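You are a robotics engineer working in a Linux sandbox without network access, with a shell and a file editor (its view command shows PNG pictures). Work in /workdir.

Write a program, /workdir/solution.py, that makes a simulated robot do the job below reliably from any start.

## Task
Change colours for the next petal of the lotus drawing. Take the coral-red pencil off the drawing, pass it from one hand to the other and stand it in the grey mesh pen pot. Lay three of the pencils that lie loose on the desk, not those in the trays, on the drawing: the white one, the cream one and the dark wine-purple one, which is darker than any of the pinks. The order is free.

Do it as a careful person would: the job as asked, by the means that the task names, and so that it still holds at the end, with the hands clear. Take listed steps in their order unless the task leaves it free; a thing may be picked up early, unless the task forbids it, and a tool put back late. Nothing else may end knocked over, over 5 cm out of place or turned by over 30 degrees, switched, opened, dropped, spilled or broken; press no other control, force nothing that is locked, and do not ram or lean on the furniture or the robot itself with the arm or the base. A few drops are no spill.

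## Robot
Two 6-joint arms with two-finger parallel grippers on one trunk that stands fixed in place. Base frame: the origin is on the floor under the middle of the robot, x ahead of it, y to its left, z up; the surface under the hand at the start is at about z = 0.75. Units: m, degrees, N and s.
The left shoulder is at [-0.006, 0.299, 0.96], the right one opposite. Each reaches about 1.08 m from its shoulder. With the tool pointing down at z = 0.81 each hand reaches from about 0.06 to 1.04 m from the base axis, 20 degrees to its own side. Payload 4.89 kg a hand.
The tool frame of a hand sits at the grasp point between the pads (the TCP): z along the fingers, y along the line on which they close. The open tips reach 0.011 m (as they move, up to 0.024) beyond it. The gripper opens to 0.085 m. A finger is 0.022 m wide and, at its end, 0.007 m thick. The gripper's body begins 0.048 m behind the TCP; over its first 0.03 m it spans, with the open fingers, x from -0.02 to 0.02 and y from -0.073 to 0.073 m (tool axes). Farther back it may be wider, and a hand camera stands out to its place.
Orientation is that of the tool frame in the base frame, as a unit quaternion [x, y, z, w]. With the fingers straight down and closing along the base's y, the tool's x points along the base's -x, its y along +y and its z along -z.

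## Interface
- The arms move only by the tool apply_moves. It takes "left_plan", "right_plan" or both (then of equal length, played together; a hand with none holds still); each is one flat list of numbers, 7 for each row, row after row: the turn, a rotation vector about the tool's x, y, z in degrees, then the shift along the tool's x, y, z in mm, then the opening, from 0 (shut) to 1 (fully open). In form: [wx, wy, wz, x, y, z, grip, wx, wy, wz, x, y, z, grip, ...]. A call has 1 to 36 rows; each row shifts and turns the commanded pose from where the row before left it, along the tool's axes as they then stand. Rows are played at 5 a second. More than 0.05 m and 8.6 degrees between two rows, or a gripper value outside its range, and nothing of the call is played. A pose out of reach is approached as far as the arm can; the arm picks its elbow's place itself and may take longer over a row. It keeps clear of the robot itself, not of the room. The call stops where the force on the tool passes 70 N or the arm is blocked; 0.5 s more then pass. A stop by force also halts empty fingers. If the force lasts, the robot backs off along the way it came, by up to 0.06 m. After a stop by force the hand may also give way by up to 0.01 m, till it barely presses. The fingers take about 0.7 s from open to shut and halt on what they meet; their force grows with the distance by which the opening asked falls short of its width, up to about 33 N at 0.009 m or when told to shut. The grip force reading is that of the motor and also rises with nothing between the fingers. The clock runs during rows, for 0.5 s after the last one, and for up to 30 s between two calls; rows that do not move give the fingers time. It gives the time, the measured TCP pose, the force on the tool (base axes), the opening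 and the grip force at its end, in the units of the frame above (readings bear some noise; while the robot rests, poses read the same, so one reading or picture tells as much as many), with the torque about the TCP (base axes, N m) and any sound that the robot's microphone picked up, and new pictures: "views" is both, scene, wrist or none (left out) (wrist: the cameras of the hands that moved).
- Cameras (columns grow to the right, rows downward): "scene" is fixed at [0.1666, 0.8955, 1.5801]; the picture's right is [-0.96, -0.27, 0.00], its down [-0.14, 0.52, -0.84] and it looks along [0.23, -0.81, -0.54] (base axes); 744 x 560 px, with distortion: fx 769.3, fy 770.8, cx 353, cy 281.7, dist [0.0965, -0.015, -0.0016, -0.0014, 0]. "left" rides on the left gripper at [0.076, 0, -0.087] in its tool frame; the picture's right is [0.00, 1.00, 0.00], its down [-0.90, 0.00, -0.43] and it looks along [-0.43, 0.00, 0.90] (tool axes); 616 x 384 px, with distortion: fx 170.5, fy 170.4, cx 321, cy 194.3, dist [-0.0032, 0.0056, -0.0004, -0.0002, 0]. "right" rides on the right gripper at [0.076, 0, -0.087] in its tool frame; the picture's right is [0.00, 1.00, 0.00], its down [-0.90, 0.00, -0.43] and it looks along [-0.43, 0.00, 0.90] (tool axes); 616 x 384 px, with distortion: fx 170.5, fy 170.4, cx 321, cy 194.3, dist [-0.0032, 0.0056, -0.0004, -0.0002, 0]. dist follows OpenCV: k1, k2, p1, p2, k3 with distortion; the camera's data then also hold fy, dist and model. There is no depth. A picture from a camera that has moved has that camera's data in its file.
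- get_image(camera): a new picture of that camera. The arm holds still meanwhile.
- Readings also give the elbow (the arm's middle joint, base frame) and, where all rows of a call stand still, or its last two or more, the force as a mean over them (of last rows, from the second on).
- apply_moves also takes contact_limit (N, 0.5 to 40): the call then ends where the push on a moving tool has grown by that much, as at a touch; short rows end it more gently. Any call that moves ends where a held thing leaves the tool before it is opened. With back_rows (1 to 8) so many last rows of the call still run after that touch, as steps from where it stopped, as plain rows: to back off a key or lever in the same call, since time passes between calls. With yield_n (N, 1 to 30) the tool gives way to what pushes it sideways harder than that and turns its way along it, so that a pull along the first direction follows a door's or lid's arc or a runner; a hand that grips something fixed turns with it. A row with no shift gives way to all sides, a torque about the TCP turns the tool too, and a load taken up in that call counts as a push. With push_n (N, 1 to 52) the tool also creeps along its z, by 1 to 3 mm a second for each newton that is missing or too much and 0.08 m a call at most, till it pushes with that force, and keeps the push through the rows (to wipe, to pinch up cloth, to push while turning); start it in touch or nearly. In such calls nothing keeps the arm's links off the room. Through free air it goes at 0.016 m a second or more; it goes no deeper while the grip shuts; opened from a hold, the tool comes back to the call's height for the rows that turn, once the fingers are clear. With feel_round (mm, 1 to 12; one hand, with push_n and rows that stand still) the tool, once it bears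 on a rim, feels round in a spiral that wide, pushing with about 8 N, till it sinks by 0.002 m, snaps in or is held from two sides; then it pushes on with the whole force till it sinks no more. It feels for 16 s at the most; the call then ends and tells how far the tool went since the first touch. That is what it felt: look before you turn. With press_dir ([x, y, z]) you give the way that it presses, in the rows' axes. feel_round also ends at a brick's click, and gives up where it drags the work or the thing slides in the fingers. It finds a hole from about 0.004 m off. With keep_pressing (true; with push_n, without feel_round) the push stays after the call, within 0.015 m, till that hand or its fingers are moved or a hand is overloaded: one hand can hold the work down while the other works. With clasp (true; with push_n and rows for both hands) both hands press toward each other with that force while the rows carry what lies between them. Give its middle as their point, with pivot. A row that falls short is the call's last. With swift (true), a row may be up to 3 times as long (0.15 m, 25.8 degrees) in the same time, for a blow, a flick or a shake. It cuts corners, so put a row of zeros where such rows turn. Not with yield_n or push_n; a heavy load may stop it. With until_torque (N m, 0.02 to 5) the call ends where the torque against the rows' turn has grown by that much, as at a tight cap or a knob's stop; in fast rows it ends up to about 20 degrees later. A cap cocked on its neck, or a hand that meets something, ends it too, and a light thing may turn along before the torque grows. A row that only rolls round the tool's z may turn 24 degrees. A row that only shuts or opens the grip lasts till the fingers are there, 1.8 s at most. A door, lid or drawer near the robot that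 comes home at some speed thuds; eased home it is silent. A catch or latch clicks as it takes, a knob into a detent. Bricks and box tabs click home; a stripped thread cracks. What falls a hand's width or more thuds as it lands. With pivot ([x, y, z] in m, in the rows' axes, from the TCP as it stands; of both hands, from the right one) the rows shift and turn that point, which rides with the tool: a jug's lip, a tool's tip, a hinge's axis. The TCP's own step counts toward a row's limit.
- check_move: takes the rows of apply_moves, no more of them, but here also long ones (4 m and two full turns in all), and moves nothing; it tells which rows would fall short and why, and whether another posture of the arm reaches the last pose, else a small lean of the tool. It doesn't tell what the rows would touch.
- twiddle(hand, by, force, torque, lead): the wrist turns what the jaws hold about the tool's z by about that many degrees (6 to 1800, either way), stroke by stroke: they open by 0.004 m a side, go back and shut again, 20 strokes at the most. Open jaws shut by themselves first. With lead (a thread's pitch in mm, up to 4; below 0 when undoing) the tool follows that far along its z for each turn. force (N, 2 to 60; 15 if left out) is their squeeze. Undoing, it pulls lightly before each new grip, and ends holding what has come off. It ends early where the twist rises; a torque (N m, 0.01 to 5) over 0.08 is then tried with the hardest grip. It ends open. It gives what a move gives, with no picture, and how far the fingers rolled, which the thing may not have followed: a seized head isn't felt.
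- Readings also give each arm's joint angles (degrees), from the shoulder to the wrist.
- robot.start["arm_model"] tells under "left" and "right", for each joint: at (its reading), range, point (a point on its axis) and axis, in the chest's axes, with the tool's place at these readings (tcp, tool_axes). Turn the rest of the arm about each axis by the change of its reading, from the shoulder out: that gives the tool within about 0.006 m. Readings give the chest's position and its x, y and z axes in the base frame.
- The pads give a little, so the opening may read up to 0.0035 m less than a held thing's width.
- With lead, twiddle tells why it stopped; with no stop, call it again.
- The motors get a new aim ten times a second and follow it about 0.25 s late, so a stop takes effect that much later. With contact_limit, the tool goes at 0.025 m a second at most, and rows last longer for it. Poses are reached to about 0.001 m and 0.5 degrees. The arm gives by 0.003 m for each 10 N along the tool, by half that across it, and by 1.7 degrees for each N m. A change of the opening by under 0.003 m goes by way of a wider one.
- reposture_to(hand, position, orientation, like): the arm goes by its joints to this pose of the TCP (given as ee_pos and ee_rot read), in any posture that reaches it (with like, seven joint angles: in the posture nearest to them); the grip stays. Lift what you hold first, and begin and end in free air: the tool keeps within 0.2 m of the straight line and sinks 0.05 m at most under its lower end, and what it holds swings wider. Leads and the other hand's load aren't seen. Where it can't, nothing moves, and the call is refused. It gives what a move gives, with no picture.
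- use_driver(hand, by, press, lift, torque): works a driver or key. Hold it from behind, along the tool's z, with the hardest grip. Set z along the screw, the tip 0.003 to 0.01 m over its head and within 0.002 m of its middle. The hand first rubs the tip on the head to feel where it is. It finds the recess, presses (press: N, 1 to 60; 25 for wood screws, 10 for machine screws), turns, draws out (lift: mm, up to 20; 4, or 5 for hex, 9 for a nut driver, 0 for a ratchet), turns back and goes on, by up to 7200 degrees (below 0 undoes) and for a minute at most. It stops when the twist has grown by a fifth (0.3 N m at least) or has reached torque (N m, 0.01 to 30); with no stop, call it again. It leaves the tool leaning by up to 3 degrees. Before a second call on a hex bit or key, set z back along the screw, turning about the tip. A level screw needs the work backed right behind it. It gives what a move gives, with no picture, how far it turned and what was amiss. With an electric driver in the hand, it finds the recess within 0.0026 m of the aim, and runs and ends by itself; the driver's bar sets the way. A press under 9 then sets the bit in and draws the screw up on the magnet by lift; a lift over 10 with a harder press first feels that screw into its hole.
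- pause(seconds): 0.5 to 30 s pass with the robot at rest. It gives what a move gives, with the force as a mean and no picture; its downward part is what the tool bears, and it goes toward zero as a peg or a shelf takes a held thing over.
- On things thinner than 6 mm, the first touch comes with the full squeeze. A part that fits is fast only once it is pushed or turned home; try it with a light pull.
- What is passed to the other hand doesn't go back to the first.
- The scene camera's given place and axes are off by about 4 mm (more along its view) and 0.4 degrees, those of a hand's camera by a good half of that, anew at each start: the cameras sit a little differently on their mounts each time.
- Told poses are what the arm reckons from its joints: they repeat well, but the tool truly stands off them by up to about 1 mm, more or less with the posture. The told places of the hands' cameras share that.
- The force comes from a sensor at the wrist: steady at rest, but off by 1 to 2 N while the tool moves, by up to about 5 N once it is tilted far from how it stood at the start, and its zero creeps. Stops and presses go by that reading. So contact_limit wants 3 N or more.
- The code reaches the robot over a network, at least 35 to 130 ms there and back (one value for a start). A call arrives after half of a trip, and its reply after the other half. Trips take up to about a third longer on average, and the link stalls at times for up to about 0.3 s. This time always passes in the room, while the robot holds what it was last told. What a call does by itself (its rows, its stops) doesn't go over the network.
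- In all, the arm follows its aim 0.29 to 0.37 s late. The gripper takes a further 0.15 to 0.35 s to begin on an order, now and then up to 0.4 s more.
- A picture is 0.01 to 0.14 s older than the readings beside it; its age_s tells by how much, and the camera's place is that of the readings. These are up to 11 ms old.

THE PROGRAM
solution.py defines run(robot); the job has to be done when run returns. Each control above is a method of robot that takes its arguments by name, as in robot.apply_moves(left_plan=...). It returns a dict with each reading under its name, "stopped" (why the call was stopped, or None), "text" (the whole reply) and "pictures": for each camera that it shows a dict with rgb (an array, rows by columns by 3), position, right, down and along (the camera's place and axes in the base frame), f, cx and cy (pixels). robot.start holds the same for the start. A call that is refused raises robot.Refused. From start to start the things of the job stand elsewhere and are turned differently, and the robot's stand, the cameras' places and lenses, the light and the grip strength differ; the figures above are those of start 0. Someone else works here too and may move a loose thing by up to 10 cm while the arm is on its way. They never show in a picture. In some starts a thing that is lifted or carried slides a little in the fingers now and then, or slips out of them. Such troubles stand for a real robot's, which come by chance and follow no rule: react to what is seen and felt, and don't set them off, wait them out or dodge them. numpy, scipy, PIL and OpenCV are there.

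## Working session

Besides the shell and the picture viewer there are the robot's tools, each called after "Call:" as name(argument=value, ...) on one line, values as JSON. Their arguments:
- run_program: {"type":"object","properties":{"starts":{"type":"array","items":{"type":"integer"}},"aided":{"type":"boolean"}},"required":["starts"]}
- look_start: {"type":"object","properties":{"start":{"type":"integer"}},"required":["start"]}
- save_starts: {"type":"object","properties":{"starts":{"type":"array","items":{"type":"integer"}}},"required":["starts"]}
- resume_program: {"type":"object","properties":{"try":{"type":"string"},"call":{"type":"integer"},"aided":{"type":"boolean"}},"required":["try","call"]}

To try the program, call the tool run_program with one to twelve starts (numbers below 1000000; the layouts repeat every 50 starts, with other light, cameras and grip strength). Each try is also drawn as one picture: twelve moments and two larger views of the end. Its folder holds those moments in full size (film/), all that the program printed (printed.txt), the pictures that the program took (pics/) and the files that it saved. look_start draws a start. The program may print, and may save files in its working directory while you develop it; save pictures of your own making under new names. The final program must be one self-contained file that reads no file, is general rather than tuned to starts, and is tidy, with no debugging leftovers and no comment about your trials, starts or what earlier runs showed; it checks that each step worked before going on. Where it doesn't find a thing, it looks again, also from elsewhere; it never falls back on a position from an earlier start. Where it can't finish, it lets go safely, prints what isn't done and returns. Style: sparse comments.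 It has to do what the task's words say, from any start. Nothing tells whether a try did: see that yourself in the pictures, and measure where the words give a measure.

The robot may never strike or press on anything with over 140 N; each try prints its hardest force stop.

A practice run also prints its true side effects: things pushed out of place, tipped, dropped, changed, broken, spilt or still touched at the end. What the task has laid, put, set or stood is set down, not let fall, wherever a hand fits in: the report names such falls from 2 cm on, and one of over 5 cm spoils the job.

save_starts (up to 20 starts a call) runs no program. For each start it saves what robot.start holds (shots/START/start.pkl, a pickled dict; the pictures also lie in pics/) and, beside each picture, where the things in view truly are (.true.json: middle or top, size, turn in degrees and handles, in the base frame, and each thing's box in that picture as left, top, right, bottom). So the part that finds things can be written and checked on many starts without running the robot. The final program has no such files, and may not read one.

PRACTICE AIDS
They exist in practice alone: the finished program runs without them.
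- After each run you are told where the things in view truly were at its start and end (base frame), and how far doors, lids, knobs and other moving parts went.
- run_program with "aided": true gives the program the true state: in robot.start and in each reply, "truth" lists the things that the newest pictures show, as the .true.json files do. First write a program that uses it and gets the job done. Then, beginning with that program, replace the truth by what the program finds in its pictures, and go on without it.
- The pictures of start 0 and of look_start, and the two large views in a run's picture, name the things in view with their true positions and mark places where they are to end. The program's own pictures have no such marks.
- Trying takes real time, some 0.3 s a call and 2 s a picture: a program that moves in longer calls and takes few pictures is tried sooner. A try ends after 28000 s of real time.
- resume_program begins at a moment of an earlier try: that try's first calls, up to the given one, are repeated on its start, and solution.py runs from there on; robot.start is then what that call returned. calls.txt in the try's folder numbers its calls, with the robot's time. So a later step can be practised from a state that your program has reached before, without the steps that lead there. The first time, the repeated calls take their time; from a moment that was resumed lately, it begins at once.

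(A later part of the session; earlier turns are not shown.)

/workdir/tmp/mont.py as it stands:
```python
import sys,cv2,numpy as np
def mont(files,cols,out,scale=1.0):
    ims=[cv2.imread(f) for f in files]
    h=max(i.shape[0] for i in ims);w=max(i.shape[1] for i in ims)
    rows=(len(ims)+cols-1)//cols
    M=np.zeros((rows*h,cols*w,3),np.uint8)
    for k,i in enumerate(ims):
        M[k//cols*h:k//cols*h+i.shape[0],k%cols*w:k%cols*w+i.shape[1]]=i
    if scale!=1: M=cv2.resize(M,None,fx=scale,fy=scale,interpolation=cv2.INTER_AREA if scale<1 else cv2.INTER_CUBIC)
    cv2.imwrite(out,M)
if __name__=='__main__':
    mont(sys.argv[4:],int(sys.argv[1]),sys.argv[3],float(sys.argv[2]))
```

```bash
cd /workdir; grep -E '^(0\.[0-9]+ |right to)' runs/004_start0/printed.txt | cut -c1-330 | sed 's/stopped in row.*got/STOP/' | tail -28; ls runs/004_start0/pics/*.png; python3 tmp/mont.py 3 1 tmp/m.png runs/004_start0/pics/0{01_left,02_right,03_right,06_right,07_right,08_right,09_right,10_right}.png
```

```text
right to [ 0.829 -0.215  0.85 ] err [ 0.2  0.2 -0.4] [-0.23  0.11 -0.03] None [-0.4, 0.3, 0.3] 0.03 [5.3, 48.9, 0.0, 63.3, 112.5, 90.0, 109.3] 12.6
right to [ 0.829 -0.215  0.85 ] err [ 0.3  0.1 -0.4] [-0.21  0.27 -0.03] None [0.0, -0.2, 0.1] 0.03 [5.3, 49.3, 0.0, 62.4, 111.4, 90.2, -70.7] 17.9
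right to [ 0.545 -0.121  0.85 ] err [-0.3  1.2 -0.1] [0.17 0.15 0.08] None [-0.1, 0.2, 0.3] 0.03 [18.3, 22.3, 0.0, 109.5, 132.0, 90.2, -65.7] 20.3
right to [ 0.4  -0.24  0.85] err [ 0.8 -0.8  0. ] [-0.34  0.11 -0.11] None [-0.1, -0.1, 0.0] 0.03 [7.1, 0.0, 0.0, 138.3, 138.2, 89.6, 7.1] 23.2
right to [ 0.4   -0.24   0.785] err [-1.  -0.3  0.4] [0.34 0.11 0.34] None [-0.6, 0.1, 0.4] 0.0 [7.7, 11.3, 0.0, 141.8, 152.9, 90.2, 8.0] 24.3
right to [ 0.4   -0.24   0.755] err [-0.1 -0.1 19.1] [0.23 0.   0.34] STOP [0.2, -0.4, 0.8] 0.0 [7.6, 13.5, 0.0, 142.1, 155.5, 90.2, 8.0] 28.2
0.0 [0.3998, -0.2401, 0.7741] [0.3, -0.4, 0.8] 0.0
right to [ 0.4   -0.24   0.785] err [-0.4  0.1  0.4] [-0.23  0.   -0.23] None [-0.2, -0.5, 0.7] 0.0 [7.4, 11.2, 0.0, 141.9, 153.1, 89.8, 7.3] 30.7
right to [ 0.4   -0.24   0.785] err [0.2 0.4 0. ] [ 0.23 -0.11 -0.23] None [-0.4, -0.5, 0.2] 0.0081 [7.7, 11.4, 0.0, 141.7, 153.2, 90.2, 7.5] 32.2
right to [ 0.4   -0.24   0.755] err [ 0.7  0.4 19.5] [ 0.23 -0.11 -0.23] STOP [0.5, -0.1, 1.1] 0.0081 [7.7, 13.5, 0.0, 142.0, 155.6, 90.2, 7.5] 35.9
0.1 [0.4007, -0.2395, 0.7745] [0.1, -0.1, 0.7] 0.0081
right to [ 0.4   -0.24   0.785] err [-0.6  0.  -0.5] [-0.34  0.    0.34] None [-0.5, -0.3, -0.1] 0.0081 [7.3, 11.3, 0.0, 142.0, 153.3, 89.7, 7.6] 38.6
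right to [ 0.4   -0.24   0.785] err [ 0.5 -0.6  0.5] [ 0.23  0.   -0.23] None [-0.6, -0.1, -0.3] 0.0168 [7.5, 11.3, 0.0, 141.7, 153.0, 90.2, 7.4] 40.1
right to [ 0.4   -0.24   0.755] err [ 0.1 -0.5 19.6] [ 0.23 -0.11 -0.23] STOP [-0.2, -0.5, 1.0] 0.0168 [7.5, 13.4, 0.0, 142.2, 155.6, 90.2, 7.4] 43.9
0.2 [0.4, -0.2405, 0.7746] [-0.3, -0.7, 1.0] 0.0168
right to [ 0.4   -0.24   0.785] err [-0.3  0.4  0.1] [-0.34  0.11  0.34] None [-0.4, -0.2, 0.1] 0.0168 [7.4, 11.2, 0.0, 141.9, 153.1, 89.7, 7.7] 46.5
right to [ 0.4   -0.24   0.785] err [ 0.  -0.6  0.3] [ 0.23  0.   -0.23] None [-0.2, -0.2, -0.1] 0.026 [7.6, 11.3, 0.0, 141.8, 153.1, 90.2, 7.4] 48.0
right to [ 0.4   -0.24   0.755] err [ 0.4 -0.2 19.2] [ 0.11  0.   -0.23] STOP [-0.2, 0.1, 1.1] 0.026 [7.5, 13.5, 0.0, 142.1, 155.6, 90.1, 7.4] 51.7
0.3 [0.4003, -0.2402, 0.7742] [-0.5, -0.1, 0.4] 0.026
right to [ 0.4   -0.24   0.785] err [-0.3  0.4 -0.4] [-0.34  0.23  0.34] None [0.1, 0.0, -0.2] 0.026 [7.4, 11.4, 0.0, 141.8, 153.1, 89.6, 7.7] 54.2
right to [ 0.4   -0.24   0.785] err [ 0.2 -0.3 -0.2] [ 0.11  0.   -0.23] None [-0.3, 0.0, -0.1] 0.038 [7.6, 11.4, 0.0, 141.8, 153.1, 90.1, 7.4] 55.7
right to [ 0.4   -0.24   0.755] err [ 0.6 -0.2 18.1] [ 0.11  0.   -0.11] STOP [0.3, -0.3, 0.7] 0.038 [7.5, 13.8, 0.0, 142.1, 155.8, 90.1, 7.4] 59.6
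0.45 [0.4006, -0.2402, 0.7731] [0.1, -0.2, 1.0] 0.038
right to [ 0.4   -0.24   0.785] err [-0.7 -0.6 -0.1] [0.11 0.11 0.34] None [-0.3, 0.1, -0.4] 0.038 [7.6, 11.3, 0.0, 141.8, 153.0, 90.1, 7.9] 62.1
right to [ 0.4   -0.24   0.785] err [0.  0.8 0.2] [ 0.   -0.34 -0.11] None [-0.5, -0.4, 0.6] 0.0601 [7.7, 11.3, 0.0, 142.0, 153.7, 90.1, 7.5] 63.6
right to [ 0.4   -0.24   0.755] err [ 0.2  0.7 14.1] [ 0.11  0.11 -0.11] STOP [0.0, -0.3, 0.8] 0.0601 [7.7, 14.5, 0.0, 142.2, 156.6, 90.1, 7.5] 67.9
0.7 [0.4002, -0.2392, 0.7691] [-0.4, -0.6, 0.9] 0.0601
right to [ 0.4   -0.24   0.785] err [ 0.3 -0.1 -0.3] [ 0.11  0.   -0.11] None [0.3, -0.5, 0.3] 0.0601 [7.6, 11.4, 0.0, 141.7, 153.1, 90.1, 7.4] 70.4
runs/004_start0/pics/000_left.png
runs/004_start0/pics/000_right.png
runs/004_start0/pics/000_scene.png
runs/004_start0/pics/001_left.png
runs/004_start0/pics/002_right.png
runs/004_start0/pics/003_right.png
runs/004_start0/pics/006_right.png
runs/004_start0/pics/006_scene.png
runs/004_start0/pics/007_right.png
runs/004_start0/pics/007_scene.png
runs/004_start0/pics/008_right.png
runs/004_start0/pics/008_scene.png
runs/004_start0/pics/009_right.png
runs/004_start0/pics/009_scene.png
runs/004_start0/pics/010_right.png
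runs/004_start0/pics/010_scene.png
runs/004_start0/pics/019_right.png
runs/004_start0/pics/032_right.png
runs/004_start0/pics/050_scene.png
```

View /workdir/tmp/m.png

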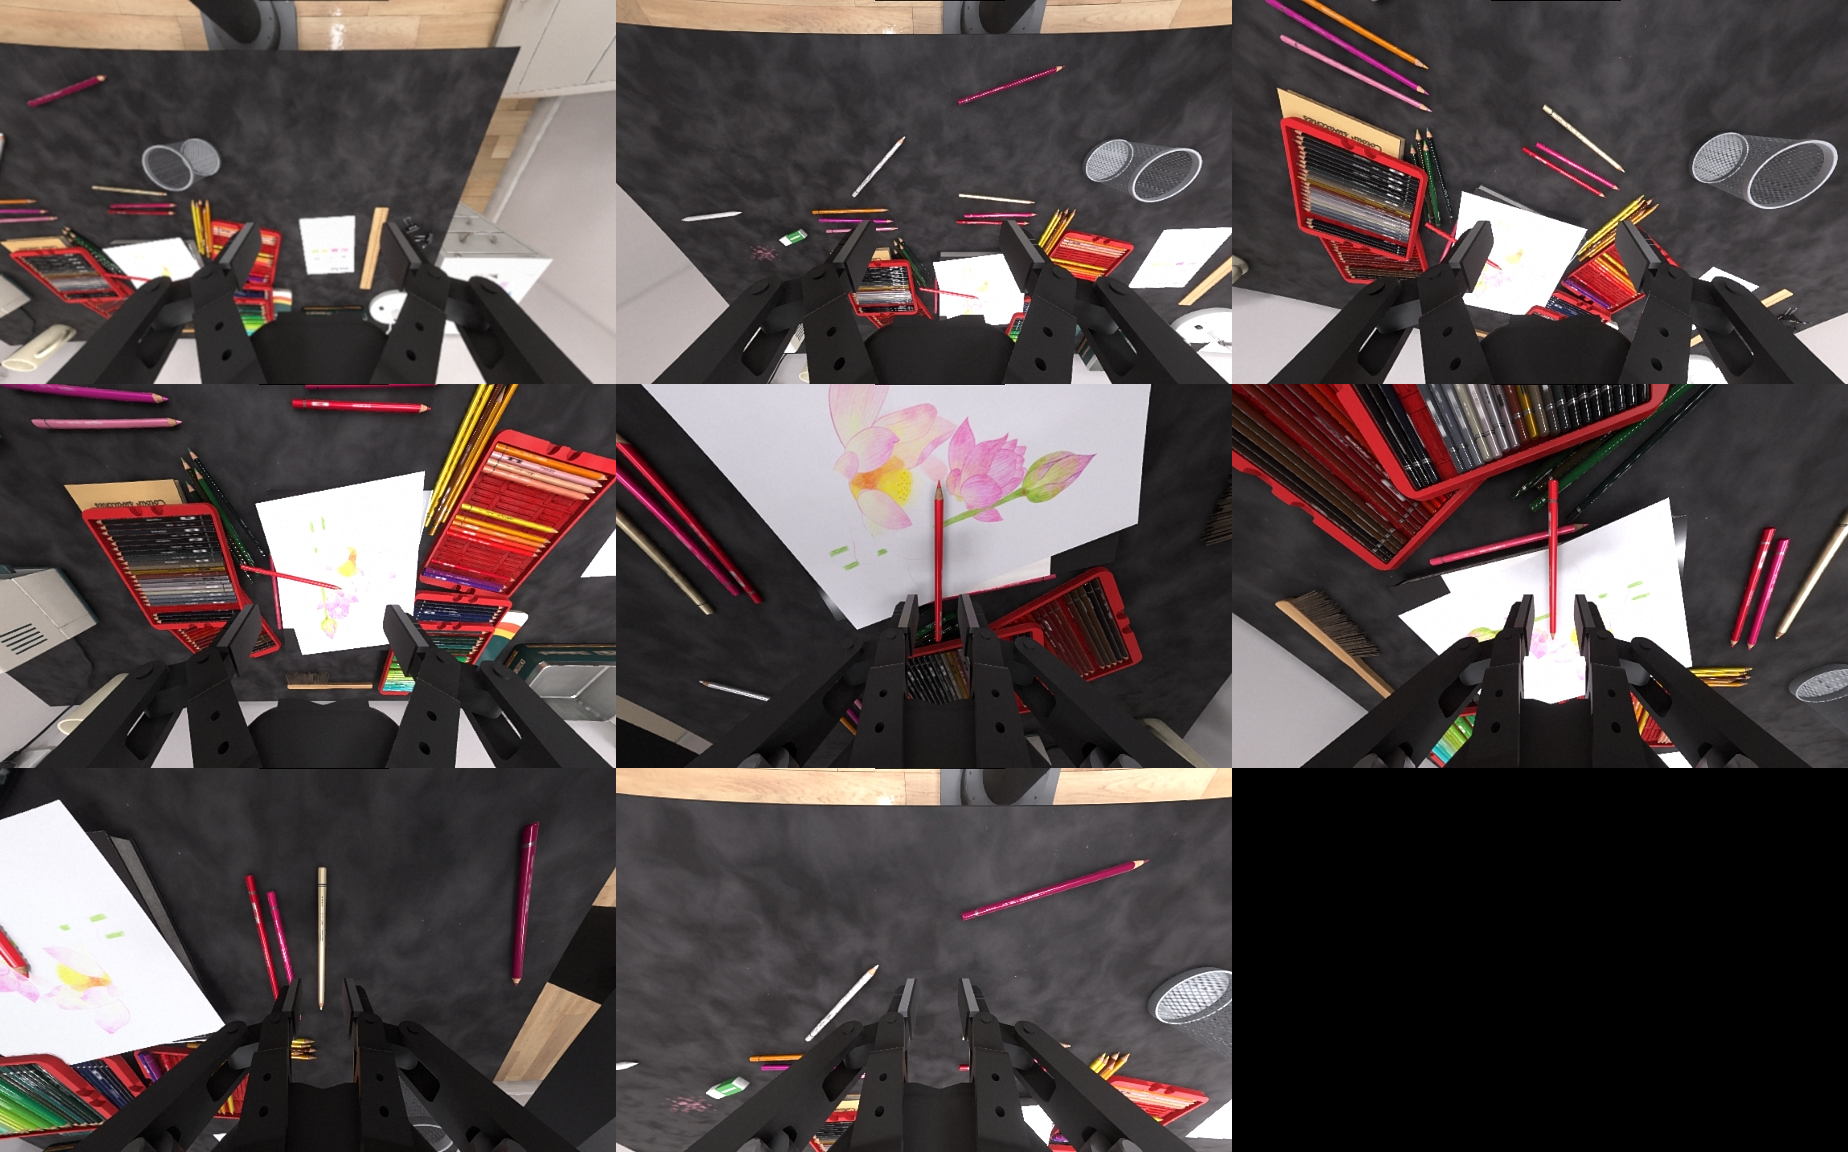

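View /workdir/runs/004_start0/film.png

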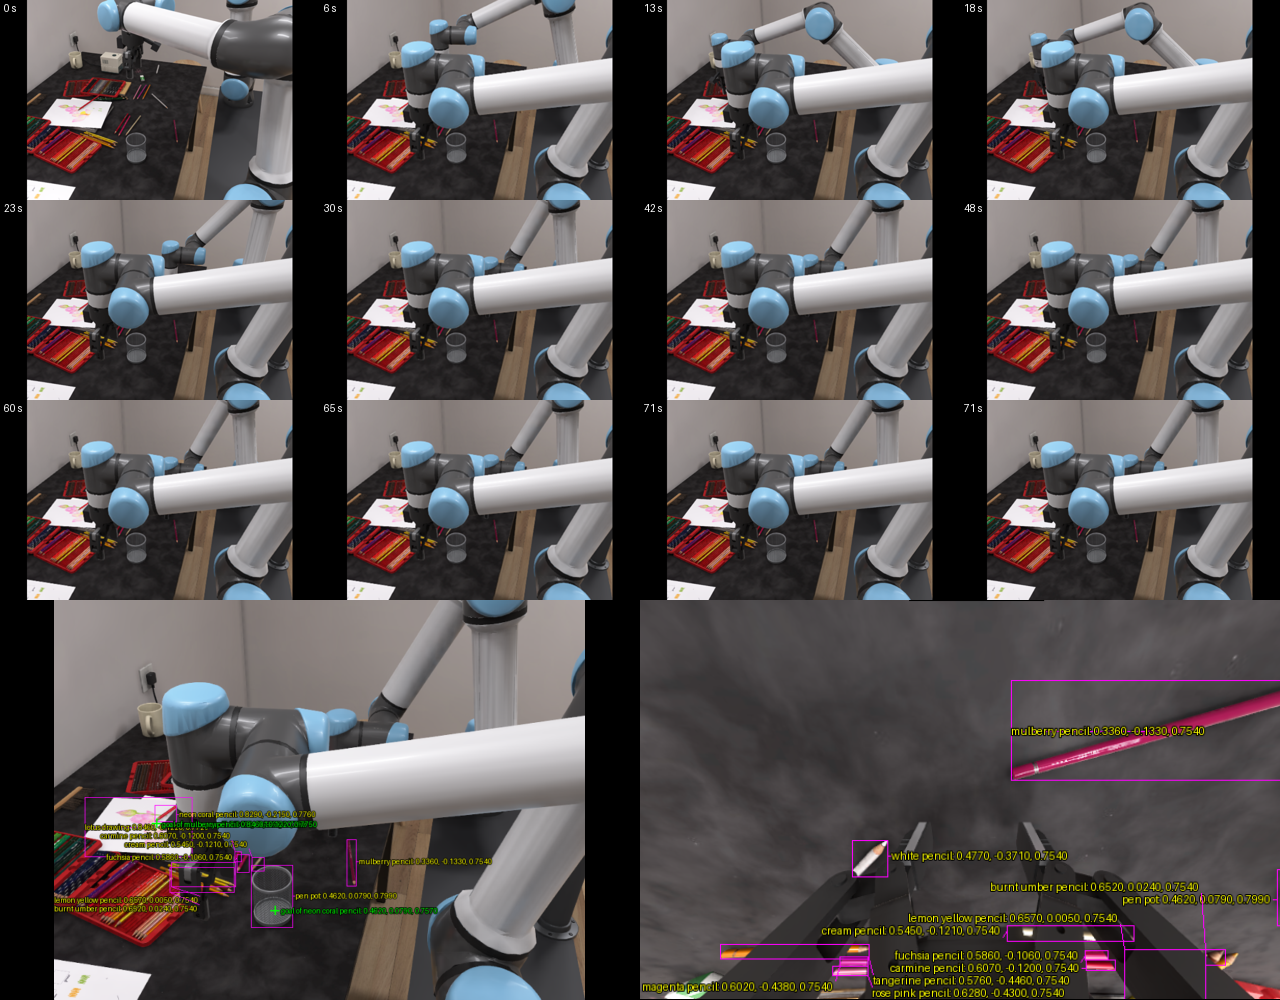

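```bash
cd /workdir; python3 tmp/mont.py 2 1.25 tmp/m.png shots/{1,6,11,14}/pics/000_scene.png; python3 - <<'E'
import cv2,numpy as np
a=[cv2.imread(f'shots/{s}/pics/000_scene.png') for s in (4,19,5,1)]
c=[a[0][0:220,180:400],a[1][100:320,500:720],a[2][100:320,360:580],a[3][130:350,150:370]]
cv2.imwrite('tmp/m2.png',cv2.resize(np.clip(np.hstack(c)*1.5,0,255).astype(np.uint8),None,fx=2.1,fy=2.1,interpolation=cv2.INTER_CUBIC))
E
```

```text
(no output)
```

View /workdir/tmp/m.png

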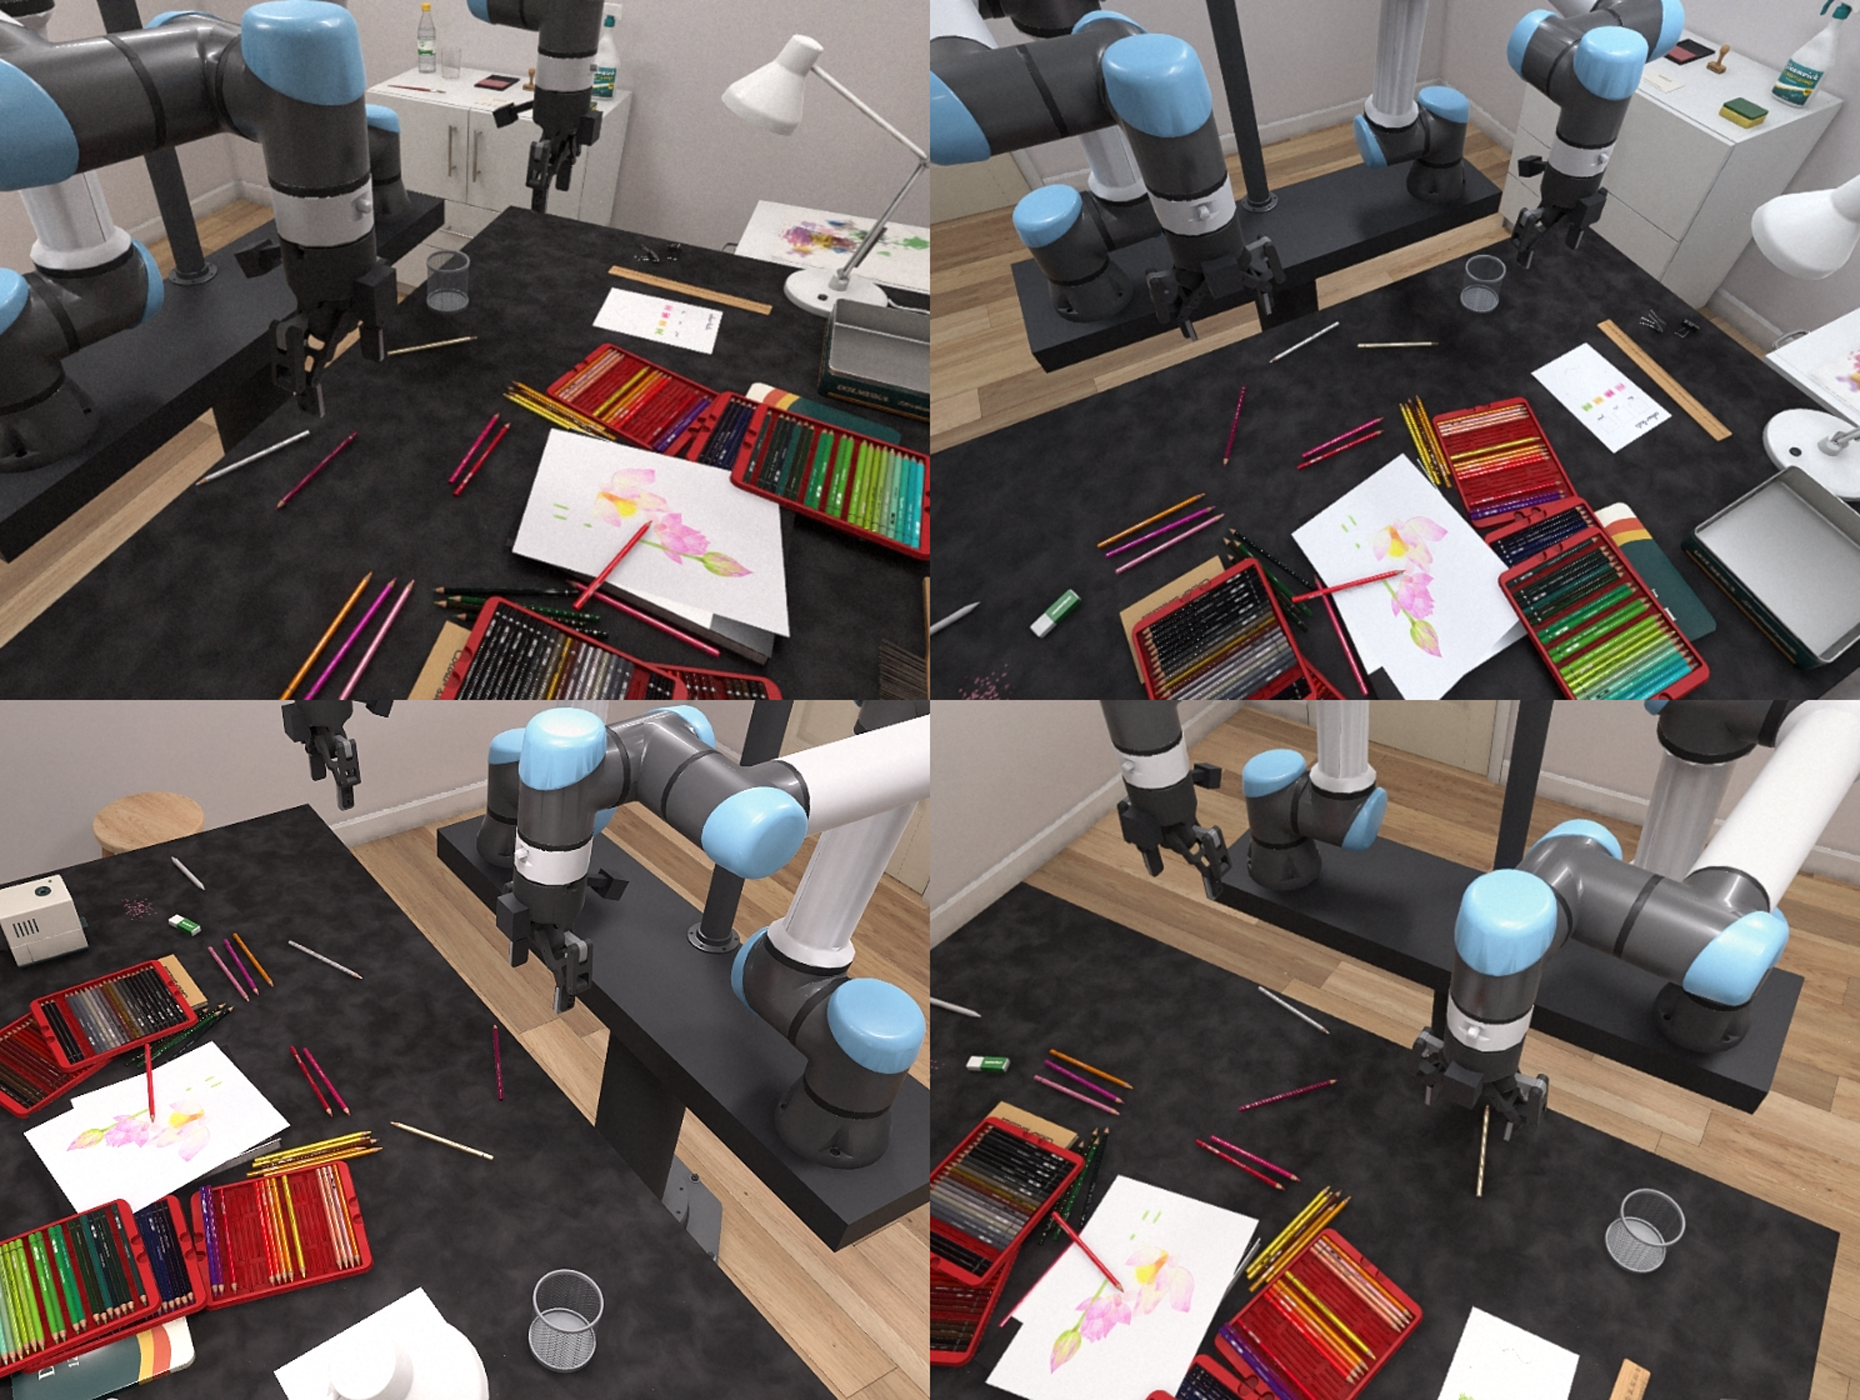

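View /workdir/tmp/m2.png

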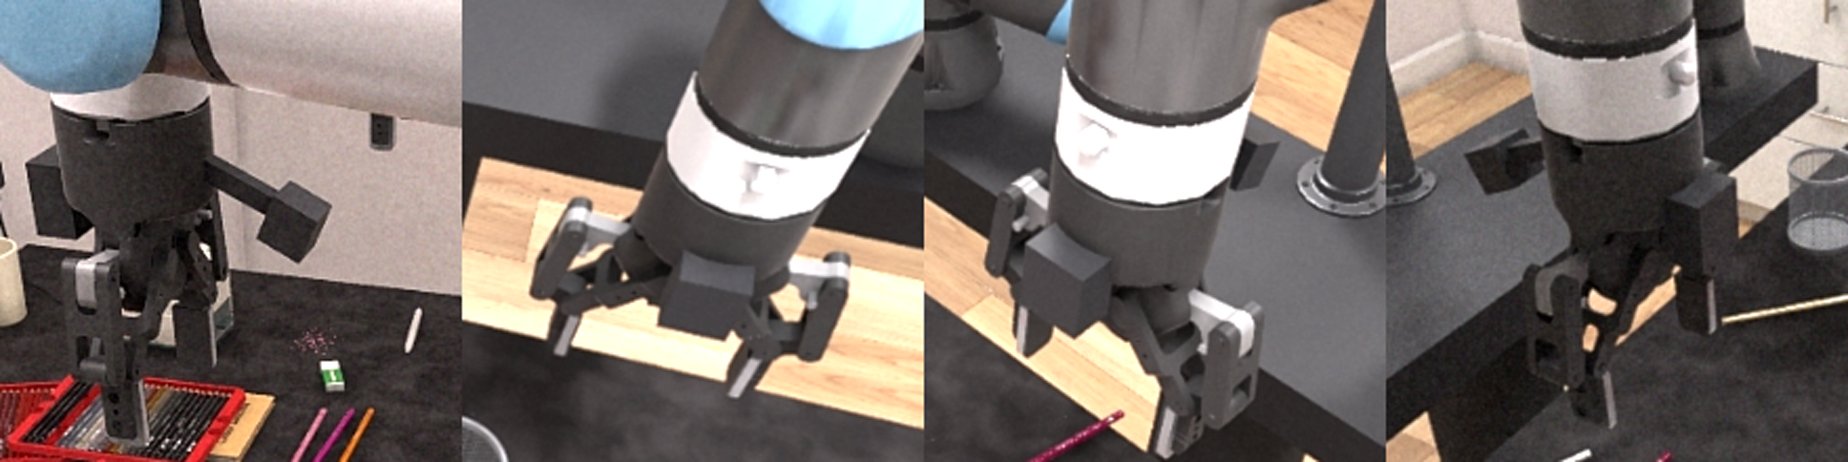

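```bash
cd /workdir; python3 - <<'E'
import pickle,numpy as np,cv2
def ray(s,u,v):
    p=pickle.load(open(f'shots/{s}/start.pkl','rb'))['pictures']['scene']
    K=np.array([[p['f'],0,p['cx']],[0,p['fy'],p['cy']],[0,0,1]])
    x,y=cv2.undistortPoints(np.array([[[u,v]]],float),K,p['dist']).ravel()
    d=p['right']*x+p['down']*y+p['along'];return p['position'],d/np.linalg.norm(d)
def tri(rs):
    A=sum(np.eye(3)-np.outer(d,d) for o,d in rs);b=sum((np.eye(3)-np.outer(d,d))@o for o,d in rs);return np.linalg.solve(A,b)
print(tri([ray(1,762/1.25,112/1.25),ray(6,(1792-930)/1.25,245/1.25)]))
for s in range(0,35,4):
    d=pickle.load(open(f'shots/{s}/start.pkl','rb'))
    for h in ('left','right'):
        m=d['arm_model'][h];P=np.array(m['point'])
        print(s,h,P[0],np.linalg.norm(P[6]-m['tcp']).round(4),np.linalg.norm(P[4]-P[3]).round(4),np.linalg.norm(P[5]-P[4]).round(4),np.linalg.norm(P[6]-P[5]).round(4), d['pictures'][h]['f'],d['pictures'][h]['cx'],d['pictures'][h]['cy'],d['pictures'][h]['dist'])
E
```

```text
[0.78879127 0.53102254 1.09152822]
0 left [0.06 0.42 0.  ] 0.142 0.392 0.127 0.1415 170.5 321.0 194.3 [-0.0032  0.0056 -0.0004 -0.0002  0.    ]
0 right [ 0.06 -0.42  0.  ] 0.142 0.392 0.127 0.1415 170.5 321.0 194.3 [-0.0032  0.0056 -0.0004 -0.0002  0.    ]
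4 left [0.06 0.42 0.  ] 0.1421 0.392 0.127 0.1414 170.5 321.0 194.3 [-0.0032  0.0056 -0.0004 -0.0002  0.    ]
4 right [ 0.06 -0.42  0.  ] 0.142 0.392 0.127 0.1415 170.5 321.0 194.3 [-0.0032  0.0056 -0.0004 -0.0002  0.    ]
8 left [0.06 0.42 0.  ] 0.1421 0.3921 0.127 0.1414 170.5 321.0 194.3 [-0.0032  0.0056 -0.0004 -0.0002  0.    ]
8 right [ 0.06 -0.42  0.  ] 0.142 0.392 0.127 0.1414 170.5 321.0 194.3 [-0.0032  0.0056 -0.0004 -0.0002  0.    ]
12 left [0.06 0.42 0.  ] 0.142 0.392 0.127 0.1415 170.5 321.0 194.3 [-0.0032  0.0056 -0.0004 -0.0002  0.    ]
12 right [ 0.06 -0.42  0.  ] 0.142 0.392 0.1269 0.1415 170.5 321.0 194.3 [-0.0032  0.0056 -0.0004 -0.0002  0.    ]
16 left [0.06 0.42 0.  ] 0.142 0.3921 0.1269 0.1415 170.5 321.0 194.3 [-0.0032  0.0056 -0.0004 -0.0002  0.    ]
16 right [ 0.06 -0.42  0.  ] 0.142 0.392 0.1271 0.1414 170.5 321.0 194.3 [-0.0032  0.0056 -0.0004 -0.0002  0.    ]
20 left [0.06 0.42 0.  ] 0.1421 0.392 0.127 0.1414 170.5 321.0 194.3 [-0.0032  0.0056 -0.0004 -0.0002  0.    ]
20 right [ 0.06 -0.42  0.  ] 0.142 0.392 0.127 0.1415 170.5 321.0 194.3 [-0.0032  0.0056 -0.0004 -0.0002  0.    ]
24 left [0.06 0.42 0.  ] 0.1421 0.392 0.127 0.1414 170.5 321.0 194.3 [-0.0032  0.0056 -0.0004 -0.0002  0.    ]
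24 right [ 0.06 -0.42  0.  ] 0.142 0.392 0.1269 0.1414 170.5 321.0 194.3 [-0.0032  0.0056 -0.0004 -0.0002  0.    ]
28 left [0.06 0.42 0.  ] 0.142 0.392 0.127 0.1414 170.5 321.0 194.3 [-0.0032  0.0056 -0.0004 -0.0002  0.    ]
28 right [ 0.06 -0.42  0.  ] 0.142 0.392 0.127 0.1414 170.5 321.0 194.3 [-0.0032  0.0056 -0.0004 -0.0002  0.    ]
32 left [0.06 0.42 0.  ] 0.1421 0.392 0.1271 0.1414 170.5 321.0 194.3 [-0.0032  0.0056 -0.0004 -0.0002  0.    ]
32 right [ 0.06 -0.42  0.  ] 0.1421 0.392 0.127 0.1414 170.5 321.0 194.3 [-0.0032  0.0056 -0.0004 -0.0002  0.    ]
```

```bash
mkdir -p /workdir/src; cd /workdir; cat > src/a_head.py <<'E'
"""Swap the pencils on the lotus drawing: coral one into the pot, three others onto the sheet."""
from dataclasses import dataclass

import cv2
import numpy as np
from scipy import ndimage
from scipy.spatial.transform import Rotation

UP = np.array([0.0, 0.0, 1.0])
DESK = 0.75
LENGTH, RADIUS = 0.172, 0.0038
POT_RADIUS, POT_FLOOR, POT_RIM = 0.04, DESK + 0.006, DESK + 0.098
SHEET = (0.305, 0.231)
TIPS = 0.0244          # how far the nearly shut finger ends reach beyond the TCP
FULL = 0.085


def unit(v):
    return np.asarray(v, float) / np.linalg.norm(v)


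def level(angle):
    return np.array([np.cos(angle), np.sin(angle), 0.0])


def heading(v):
    return np.arctan2(v[1], v[0])


def at(xy, z):
    return np.array([xy[0], xy[1], z])


def axes(x, z):
    """Tool orientation with the given z, and x as near to the given one as can be."""
    z = unit(z)
    x = unit(x - np.dot(x, z) * z)
    return np.column_stack([x, np.cross(z, x), z])


def downward(angle):
    """Fingers straight down, the hand camera looking out along this heading."""
    return axes(-level(angle), -UP)

E
cat > src/c_arm.py <<'E'

# ---------------------------------------------------------------- arms

class Arm:
    """Closed-form kinematics of one arm in its elbow-up posture."""
    UPPER, FORE, OFFSET, LINK, HAND = 0.425, 0.392, 0.134, 0.1, 0.242

    def __init__(self, side, start):
        model = start["arm_model"][side]
        self.mirror = np.array([1.0, -1.0 if side == "left" else 1.0, 1.0])
        self.base = np.add(start["chest position"], model["point"][0])
        self.limits = np.radians(np.delete(model["range"], 2, 0))

    def solve(self, p, R):
        """Joint angles, the wrist's pitch, and the places of elbow and wrist joints."""
        x, z = self.mirror * R[:, 0], self.mirror * R[:, 2]
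        w = self.mirror * (p - self.base) - self.HAND * z
        pan = heading(w) - np.arcsin(min(1.0, self.OFFSET / np.hypot(w[0], w[1])))
        out, side = level(pan), level(pan + np.pi / 2)
        link = unit(np.cross(z, side))
        w1 = w - self.LINK * link - self.OFFSET * side
        bend = (w1 @ w1 - self.UPPER ** 2 - self.FORE ** 2) / (2 * self.UPPER * self.FORE)
        elbow = np.arccos(np.clip(bend, -1, 1))
        lift = np.arctan2(w1 @ out, w1[2]) - np.arctan2(
            self.FORE * np.sin(elbow), self.UPPER + self.FORE * np.cos(elbow))
        pitch = np.arctan2(-link[2], link @ out)
        roll = np.arctan2(np.cross(-link, x) @ z, -link @ x)
        q = np.array([pan, lift, elbow, lift + elbow - pitch, np.arccos(z @ side), roll])
        middle = self.UPPER * (np.sin(lift) * out + np.cos(lift) * UP)
        joints = np.array([middle, w1, w1 + self.OFFSET * side, w])
        return q, pitch, self.base + self.mirror * joints

    def slack(self, p, R):
        """Degrees left to the nearest joint limit or awkward posture."""
        q, _, joints = self.solve(p, R)
        if np.linalg.norm((joints[3] - self.base)[:2]) < self.OFFSET + 0.09:
            return -1.0
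        room = min((q - self.limits[:, 0]).min(), (self.limits[:, 1] - q).min(),
                   min(q[4], np.pi - q[4]) - np.radians(15))
        return np.degrees(room)

    def blend(self, a, b, shares):
        """Orientations between two poses, turning the way the joints allow."""
        ends = []
        for p, R in (a, b):
            q, pitch, _ = self.solve(p, R)
            ends.append(np.array([q[0], pitch, q[4], q[5]]))
        for share in shares:
            pan, pitch, yaw, roll = ends[0] + share * (ends[1] - ends[0])
            side = level(pan + np.pi / 2)
            link = np.cos(pitch) * level(pan) - np.sin(pitch) * UP
            z = np.cos(yaw) * side + np.sin(yaw) * np.cross(side, link)
            x = -np.cos(roll) * link - np.sin(roll) * np.cross(z, link)
            yield axes(self.mirror * x, self.mirror * z)

    def path(self, poses, step=0.04, turn=8.0):
        """Poses in steps that fit one row each, along straight legs."""
        out = [poses[0]]
        for a, b in zip(poses, poses[1:]):
            probe = Rotation.from_matrix(list(self.blend(a, b, np.linspace(0, 1, 9))))
            swing = 8 * np.degrees((probe[:-1].inv() * probe[1:]).magnitude().max())
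            n = max(1, int(np.ceil(max(np.linalg.norm(b[0] - a[0]) / step, swing / turn))))
            shares = np.arange(1, n + 1) / n
            out += [(a[0] + s * (b[0] - a[0]), R) for s, R in zip(shares, self.blend(a, b, shares))]
        return out


class Hand:
    def __init__(self, rig, side):
        self.rig, self.side = rig, side
        self.arm = Arm(side, rig.state)
        self.opening = 1.0

    @property
    def pose(self):
        state = self.rig.state
        return (np.array(state[self.side + "_ee_pos"]),
                Rotation.from_quat(state[self.side + "_ee_rot"]).as_matrix())

    @property
    def width(self):
        return self.rig.state[self.side + "_grip_width"]

    def play(self, rows, **options):
        """Plays rows; returns why they were stopped, if they were."""
        for first in range(0, len(rows), 36):
            plan = [float(v) for row in rows[first:first + 36] for v in row]
            self.rig.state = self.rig.robot.apply_moves(**{self.side + "_plan": plan}, **options)
            if self.rig.state["stopped"]:
                print("   STOP", self.side, self.rig.state["clock"], self.rig.state["stopped"][:110], self.pose[0], self.width)  # DBG
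                return self.rig.state["stopped"]
        return None

    def rows(self, poses, step=0.04):
        path = self.arm.path([self.pose] + list(poses), step)
        return [[*Rotation.from_matrix(A.T @ B).as_rotvec(degrees=True), *(A.T @ (b - a) * 1000), self.opening]
                for (a, A), (b, B) in zip(path, path[1:])]

    def go(self, *poses, step=0.04, **options):
        return self.play(self.rows(poses, step), **options)

    def shift(self, by, step=0.02, **options):
        n = max(1, int(np.ceil(np.linalg.norm(by) / step)))
        return self.play([[0, 0, 0, *(self.pose[1].T @ by * 1000 / n), self.opening]] * n, **options)

    def grip(self, width, rows=1):
        """Moves the fingers to this width, spread over so many rows."""
        steps = np.linspace(max(self.opening, self.width / FULL if width else 0), width / FULL, rows + 1)[1:]
        self.opening = width / FULL
        return self.play([[0] * 6 + [min(1.0, g)] for g in steps] + [[0] * 6 + [self.opening]] * 2)

    def look(self):
        return self.rig.robot.get_image(camera=self.side)["pictures"][self.side]

E
cat > src/z_aided.py <<'E'

class Rig:
    def __init__(self, robot):
        self.robot, self.state = robot, robot.start
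        self.left, self.right = Hand(self, "left"), Hand(self, "right")
        self.truth = {t['name']: t for t in robot.start['truth']}
    def snap(self, hand, tag):
        r = self.robot.get_image(camera=hand if isinstance(hand, str) else hand.side)
        for t in r.get('truth', []): self.truth[t['name']] = t
        print('PIC', tag, [(t['name'], t['centre'], t.get('yaw'), t.get('tilt')) for t in r.get('truth', []) if t['name'].split()[0] in ('neon','white','cream','mulberry','pen')])

def pick(g, name, z):
    h = g.right
    for zz in (0.09, 0.045):
        t = g.truth[name]; c = np.array(t['centre']); yaw = np.radians(t['yaw'])
        if not name.startswith('neon'):
            yaw = max((yaw, yaw+np.pi), key=lambda a: np.cos(a - heading(c - h.arm.base)))
        R = downward(yaw); h.opening = 0.022/FULL
        if zz > 0.06:
            h.go((at(h.pose[0], max(0.93, h.pose[0][2]) if z < 0.76 else h.pose[0][2]), h.pose[1]), (at(c - 0.03*level(yaw)*(z<0.76), z+TIPS+zz+0.03*(z<0.76)), R))
        else:
            h.go((at(c, z+TIPS+zz), R))
        g.snap(h, 'hover')
    c = np.array(g.truth[name]['centre'])
    h.go((at(c, z+TIPS+0.012), R))
    h.shift(-0.02*UP, step=0.002, contact_limit=3)
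    print('touch', h.pose[0])
    h.shift(0.0007*UP)
    h.grip(0)
    print('grip', h.width, g.state['right_gripper_force'], h.pose[0], g.state['right_contact_force'])
    h.go((at(h.pose[0], 0.772+TIPS+0.025), h.pose[1]), step=0.015)
    print('lifted', h.width, g.state['right_gripper_force'])
    g.snap(h, 'lifted')

def run(robot):
    g = Rig(robot); L, Rr = g.left, g.right
    for h in (L, Rr): print(np.degrees(h.arm.solve(*h.pose)[0]).round(1), g.state[h.side+'_joint angles'])
    L.go((np.array([0.50, 0.33, 1.0]), downward(0))); g.snap(L, 'survey')
    L.go((np.array([0.42, 0.48, 1.08]), downward(0)))
    for p in ([0.50, -0.30, 1.0], [0.52, 0.0, 1.0], [0.70, -0.08, 0.98], [0.76, -0.25, 0.98]):
        Rr.go((np.array(p), downward(0))); g.snap(Rr, 'survey')
    pick(g, 'neon coral pencil', 0.772)
    c = np.array([0.50, -0.15, 0.86]); hdir = level(np.pi/2)
    d = unit(hdir + UP); RR = axes(d, hdir - UP); RL = axes(-level(0), -d)
    Rr.go((at([0.58, -0.2], Rr.pose[0][2]), Rr.pose[1]), (c - 0.021*RR[:, 2], RR), step=0.03)
    print('right at', Rr.pose[0], Rr.width, g.state['right_joint angles'])
    L.opening = 0.04/FULL
    pl = c + d*(LENGTH/2 - 0.016)
    L.go((pl + d*0.10, RL))
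    print('left at', L.pose[0], pl + d*0.10, g.state['left_joint angles'])
    g.snap(L, 'offer'); g.snap(Rr, 'offer')
    L.go((pl + d*0.05, RL)); g.snap(L, 'offer2')
    L.go((pl, RL), step=0.005, contact_limit=4)
    print('left at', L.pose[0], pl, g.state['left_joint angles'])
    g.snap(L, 'offer3'); g.snap(Rr, 'offer3'); g.snap('scene', 'offer3')
    L.grip(0)
    print('both', L.width, Rr.width, g.state['left_contact_force'], g.state['right_contact_force'])
    Rr.grip(0.03)
    Rr.shift(-0.06*RR[:, 2])
    print('left has', L.width)
    g.snap(L, 'has')
    Rr.go((np.array([0.5, -0.3, 1.0]), downward(0)))
    pot = np.array(g.truth['pen pot']['centre'])
    lean = np.radians(22); side = level(np.pi/2); up = np.cos(lean)*UP + np.sin(lean)*side
    R = axes(-level(0), -up); foot = at(pot, POT_FLOOR) - 0.018*side
    L.go((at(L.pose[0], 1.03), L.pose[1]), (foot + up*(0.156+0.12), R), step=0.03)
    g.snap(L, 'pot'); g.snap(Rr, 'pot')
    pot = np.array(g.truth['pen pot']['centre']); foot = at(pot, POT_FLOOR) - 0.018*side
    L.go((foot + up*(0.156+0.12), R), (foot + up*(0.156+0.03), R), step=0.015)
    L.shift(-0.045*up, step=0.003, contact_limit=3)
    print('stood', (L.pose[0]-foot)@up, L.width)
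    g.snap(L, 'in')
    L.grip(0.07, rows=8)
    L.shift(0.06*up); g.snap(L, 'released')
    L.go((np.array([0.42, 0.48, 1.08]), downward(0))); g.snap(L, 'parked')
    for name, off in (('white pencil', -0.045), ('mulberry pencil', -0.005), ('cream pencil', 0.035)):
        if name not in g.truth: continue
        pick(g, name, DESK)
        k = np.array(g.truth['lotus drawing']['own_corners']); u = unit(k[3]-k[0]); v = np.cross(UP, u)
        spot = k.mean(0) - 0.045*u + off*v
        R = downward(heading(u)); z = Rr.pose[0][2]
        Rr.go((at(spot - 0.15*u, z), R), (at(spot, z), R), step=0.03)
        print('over', Rr.pose[0], at(spot, z), Rr.width, g.state['right_joint angles'])
        g.snap(Rr, 'over')
        Rr.shift(-0.018*UP); Rr.shift(-0.015*UP, step=0.002, contact_limit=3)
        print('laid', Rr.pose[0], Rr.width)
        Rr.grip(0.022)
        Rr.shift(0.06*UP); g.snap(Rr, 'laid')
        Rr.go((np.array([0.7, -0.2, 0.95]), downward(0)))
    g.snap(Rr, 'end')
E
cat src/a_head.py src/c_arm.py src/z_aided.py > solution.py
```

```text
(no output)
```

Call:
run_program(starts=[2], aided=true)

```text
start 2: the program ran to its end; ended at 136 s after 102 calls; force stops 0; side effects: none; picture: runs/005_start2/film.png
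truly, at the start (base frame, m): neon coral pencil middle [0.829, -0.215, 0.776], turned -104.0 degrees; pen pot middle [0.385, 0.294, 0.799], turned 101.0 degrees; white pencil middle [0.47, -0.33, 0.754], turned 71.0 degrees; lotus drawing middle [0.846, -0.122, 0.772], its own corners [[0.676, -0.034, 0.772], [0.716, -0.262, 0.772], [1.016, -0.21, 0.772], [0.976, 0.018, 0.772]], 100% lying open; cream pencil middle [0.347, 0.034, 0.754], turned 95.0 degrees; mulberry pencil middle [0.336, -0.163, 0.754], turned -113.0 degrees; pumpkin pencil middle [0.667, 0.14, 0.757], turned -104.0 degrees; blush pencil middle [0.675, 0.139, 0.757], turned -104.0 degrees; peach pencil middle [0.683, 0.136, 0.757], turned -104.0 degrees; salmon pencil middle [0.691, 0.134, 0.757], turned -104.0 degrees; jasmine yellow pencil middle [0.738, 0.122, 0.757], turned -104.0 degrees; amber pencil middle [0.656, 0.04, 0.754], turned -12.0 degrees; marigold pencil middle [0.754, 0.12, 0.757], turned -104.0 degrees; tray of warm colour pencils middle [0.758, 0.119, 0.755], turned -104.0 degrees; apricot pencil middle [0.761, 0.117, 0.757], turned -104.0 degrees; burnt umber pencil middle [0.652, 0.024, 0.754], turned -12.0 degrees
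truly, at the end (base frame, m): neon coral pencil middle [0.386, 0.309, 0.826], turned -90.0 degrees; pen pot middle [0.385, 0.293, 0.799], turned 101.0 degrees; white pencil middle [0.813, -0.177, 0.776], turned 11.0 degrees; lotus drawing middle [0.848, -0.123, 0.772], its own corners [[0.676, -0.039, 0.772], [0.721, -0.265, 0.772], [1.02, -0.206, 0.772], [0.976, 0.02, 0.772]], 100% lying open; cream pencil middle [0.798, -0.097, 0.776], turned 11.0 degrees; mulberry pencil middle [0.806, -0.137, 0.776], turned -169.0 degrees; spruce pencil middle [0.726, -0.304, 0.754], turned 28.0 degrees; carmine pencil middle [0.607, -0.12, 0.754], turned -92.0 degrees; leaf green pencil middle [0.753, -0.313, 0.754], turned 21.0 degrees; olive green pencil middle [0.742, -0.328, 0.754], turned 21.0 degrees; fuchsia pencil middle [0.586, -0.106, 0.754], turned -89.0 degrees; sketchbook cover middle [0.85, -0.13, 0.771], turned to -0.0 degrees (shut 0.0, open 185.0); forest green pencil middle [0.768, -0.329, 0.754], turned 22.0 degrees; sketchbook middle [0.85, -0.13, 0.76], turned -90.0 degrees; flamingo pink pencil middle [0.87, -0.255, 0.754], turned -1.0 degrees; jet black pencil middle [0.739, -0.416, 0.768], turned 93.0 degrees
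truly, parts that move: swatch book cover turns from 0 (shut) to 185 (open) degrees: -0 at the start, -0 to -0 on the way, -0 at the end; sketchbook cover turns from 0 (shut) to 185 (open) degrees: -0 at the start, -0 to -0 on the way, -0 at the end; binder clip's jaw turns from 0 (shut) to 40 (open) degrees: -0 at the start, -0 to -0 on the way, -0 at the end
65  0.7978] 0.0076
PIC laid [('neon coral pencil', [0.386, 0.309, 0.826], -90.0, 59), ('pen pot', [0.385, 0.293, 0.799], 101.0, 0), ('white pencil', [0.813, -0.177, 0.776], 11.0, 1), ('cream pencil', [0.347, 0.034, 0.754], 95.0, 0), ('mulberry pencil', [0.806, -0.137, 0.776], -169.0, 1)]
PIC hover [('neon coral pencil', [0.386, 0.309, 0.826], -90.0, 59), ('pen pot', [0.385, 0.293, 0.799], 101.0, 0), ('white pencil', [0.813, -0.177, 0.776], 11.0, 1), ('cream pencil', [0.347, 0.034, 0.754], 95.0, 0), ('mulberry pencil', [0.806, -0.137, 0.776], -169.0, 1)]
PIC hover [('neon coral pencil', [0.386, 0.309, 0.826], -90.0, 59), ('pen pot', [0.385, 0.293, 0.799], 101.0, 0), ('white pencil', [0.813, -0.177, 0.776], 11.0, 1), ('cream pencil', [0.347, 0.034, 0.754], 95.0, 0), ('mulberry pencil', [0.806, -0.137, 0.776], -169.0, 1)]
   STOP right 119.5 stopped in row 8 (right hand): the force on the tool changed by as much as was asked; the commanded pose now l [0.3472 0.0342 0.7743] 0.0217
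touch [0.3472 0.0342 0.7743]
grip 0.0076 29.4 [0.3472 0.0342 0.7756] [0.3, 0.4, 0.5]
lifted 0.0076 29.5
PIC lifted [('neon coral pencil', [0.386, 0.309, 0.826], -90.0, 59), ('pen pot', [0.385, 0.293, 0.799], 101.0, 0), ('white pencil', [0.813, -0.177, 0.776], 11.0, 1), ('cream pencil', [0.347, 0.034, 0.799], 95.0, 1), ('mulberry pencil', [0.806, -0.137, 0.776], -169.0, 1)]
over [ 0.7975 -0.0968  0.8196] [ 0.7970756  -0.09712374  0.8204    ] 0.0076 [14.1, 52.1, 0.0, 61.9, 114.1, 90.0, 2.9]
PIC over [('neon coral pencil', [0.386, 0.309, 0.826], -90.0, 59), ('pen pot', [0.385, 0.293, 0.799], 101.0, 0), ('white pencil', [0.813, -0.177, 0.776], 11.0, 1), ('cream pencil', [0.797, -0.097, 0.798], 11.0, 1), ('mulberry pencil', [0.806, -0.137, 0.776], -169.0, 1)]
   STOP right 130.7 stopped in row 4 (right hand): the force on the tool changed by as much as was asked; the commanded pose now l [ 0.7974 -0.0966  0.7977] 0.0076
laid [ 0.7974 -0.0966  0.7977] 0.0076
PIC laid [('neon coral pencil', [0.386, 0.309, 0.826], -90.0, 59), ('pen pot', [0.385, 0.293, 0.799], 101.0, 0), ('white pencil', [0.813, -0.177, 0.776], 11.0, 1), ('cream pencil', [0.798, -0.097, 0.776], 11.0, 1), ('mulberry pencil', [0.806, -0.137, 0.776], -169.0, 1)]
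PIC end [('neon coral pencil', [0.386, 0.309, 0.826], -90.0, 59), ('pen pot', [0.385, 0.293, 0.799], 101.0, 0), ('white pencil', [0.813, -0.177, 0.776], 11.0, 1), ('cream pencil', [0.798, -0.097, 0.776], 11.0, 1), ('mulberry pencil', [0.806, -0.137, 0.776], -169.0, 1)]
```

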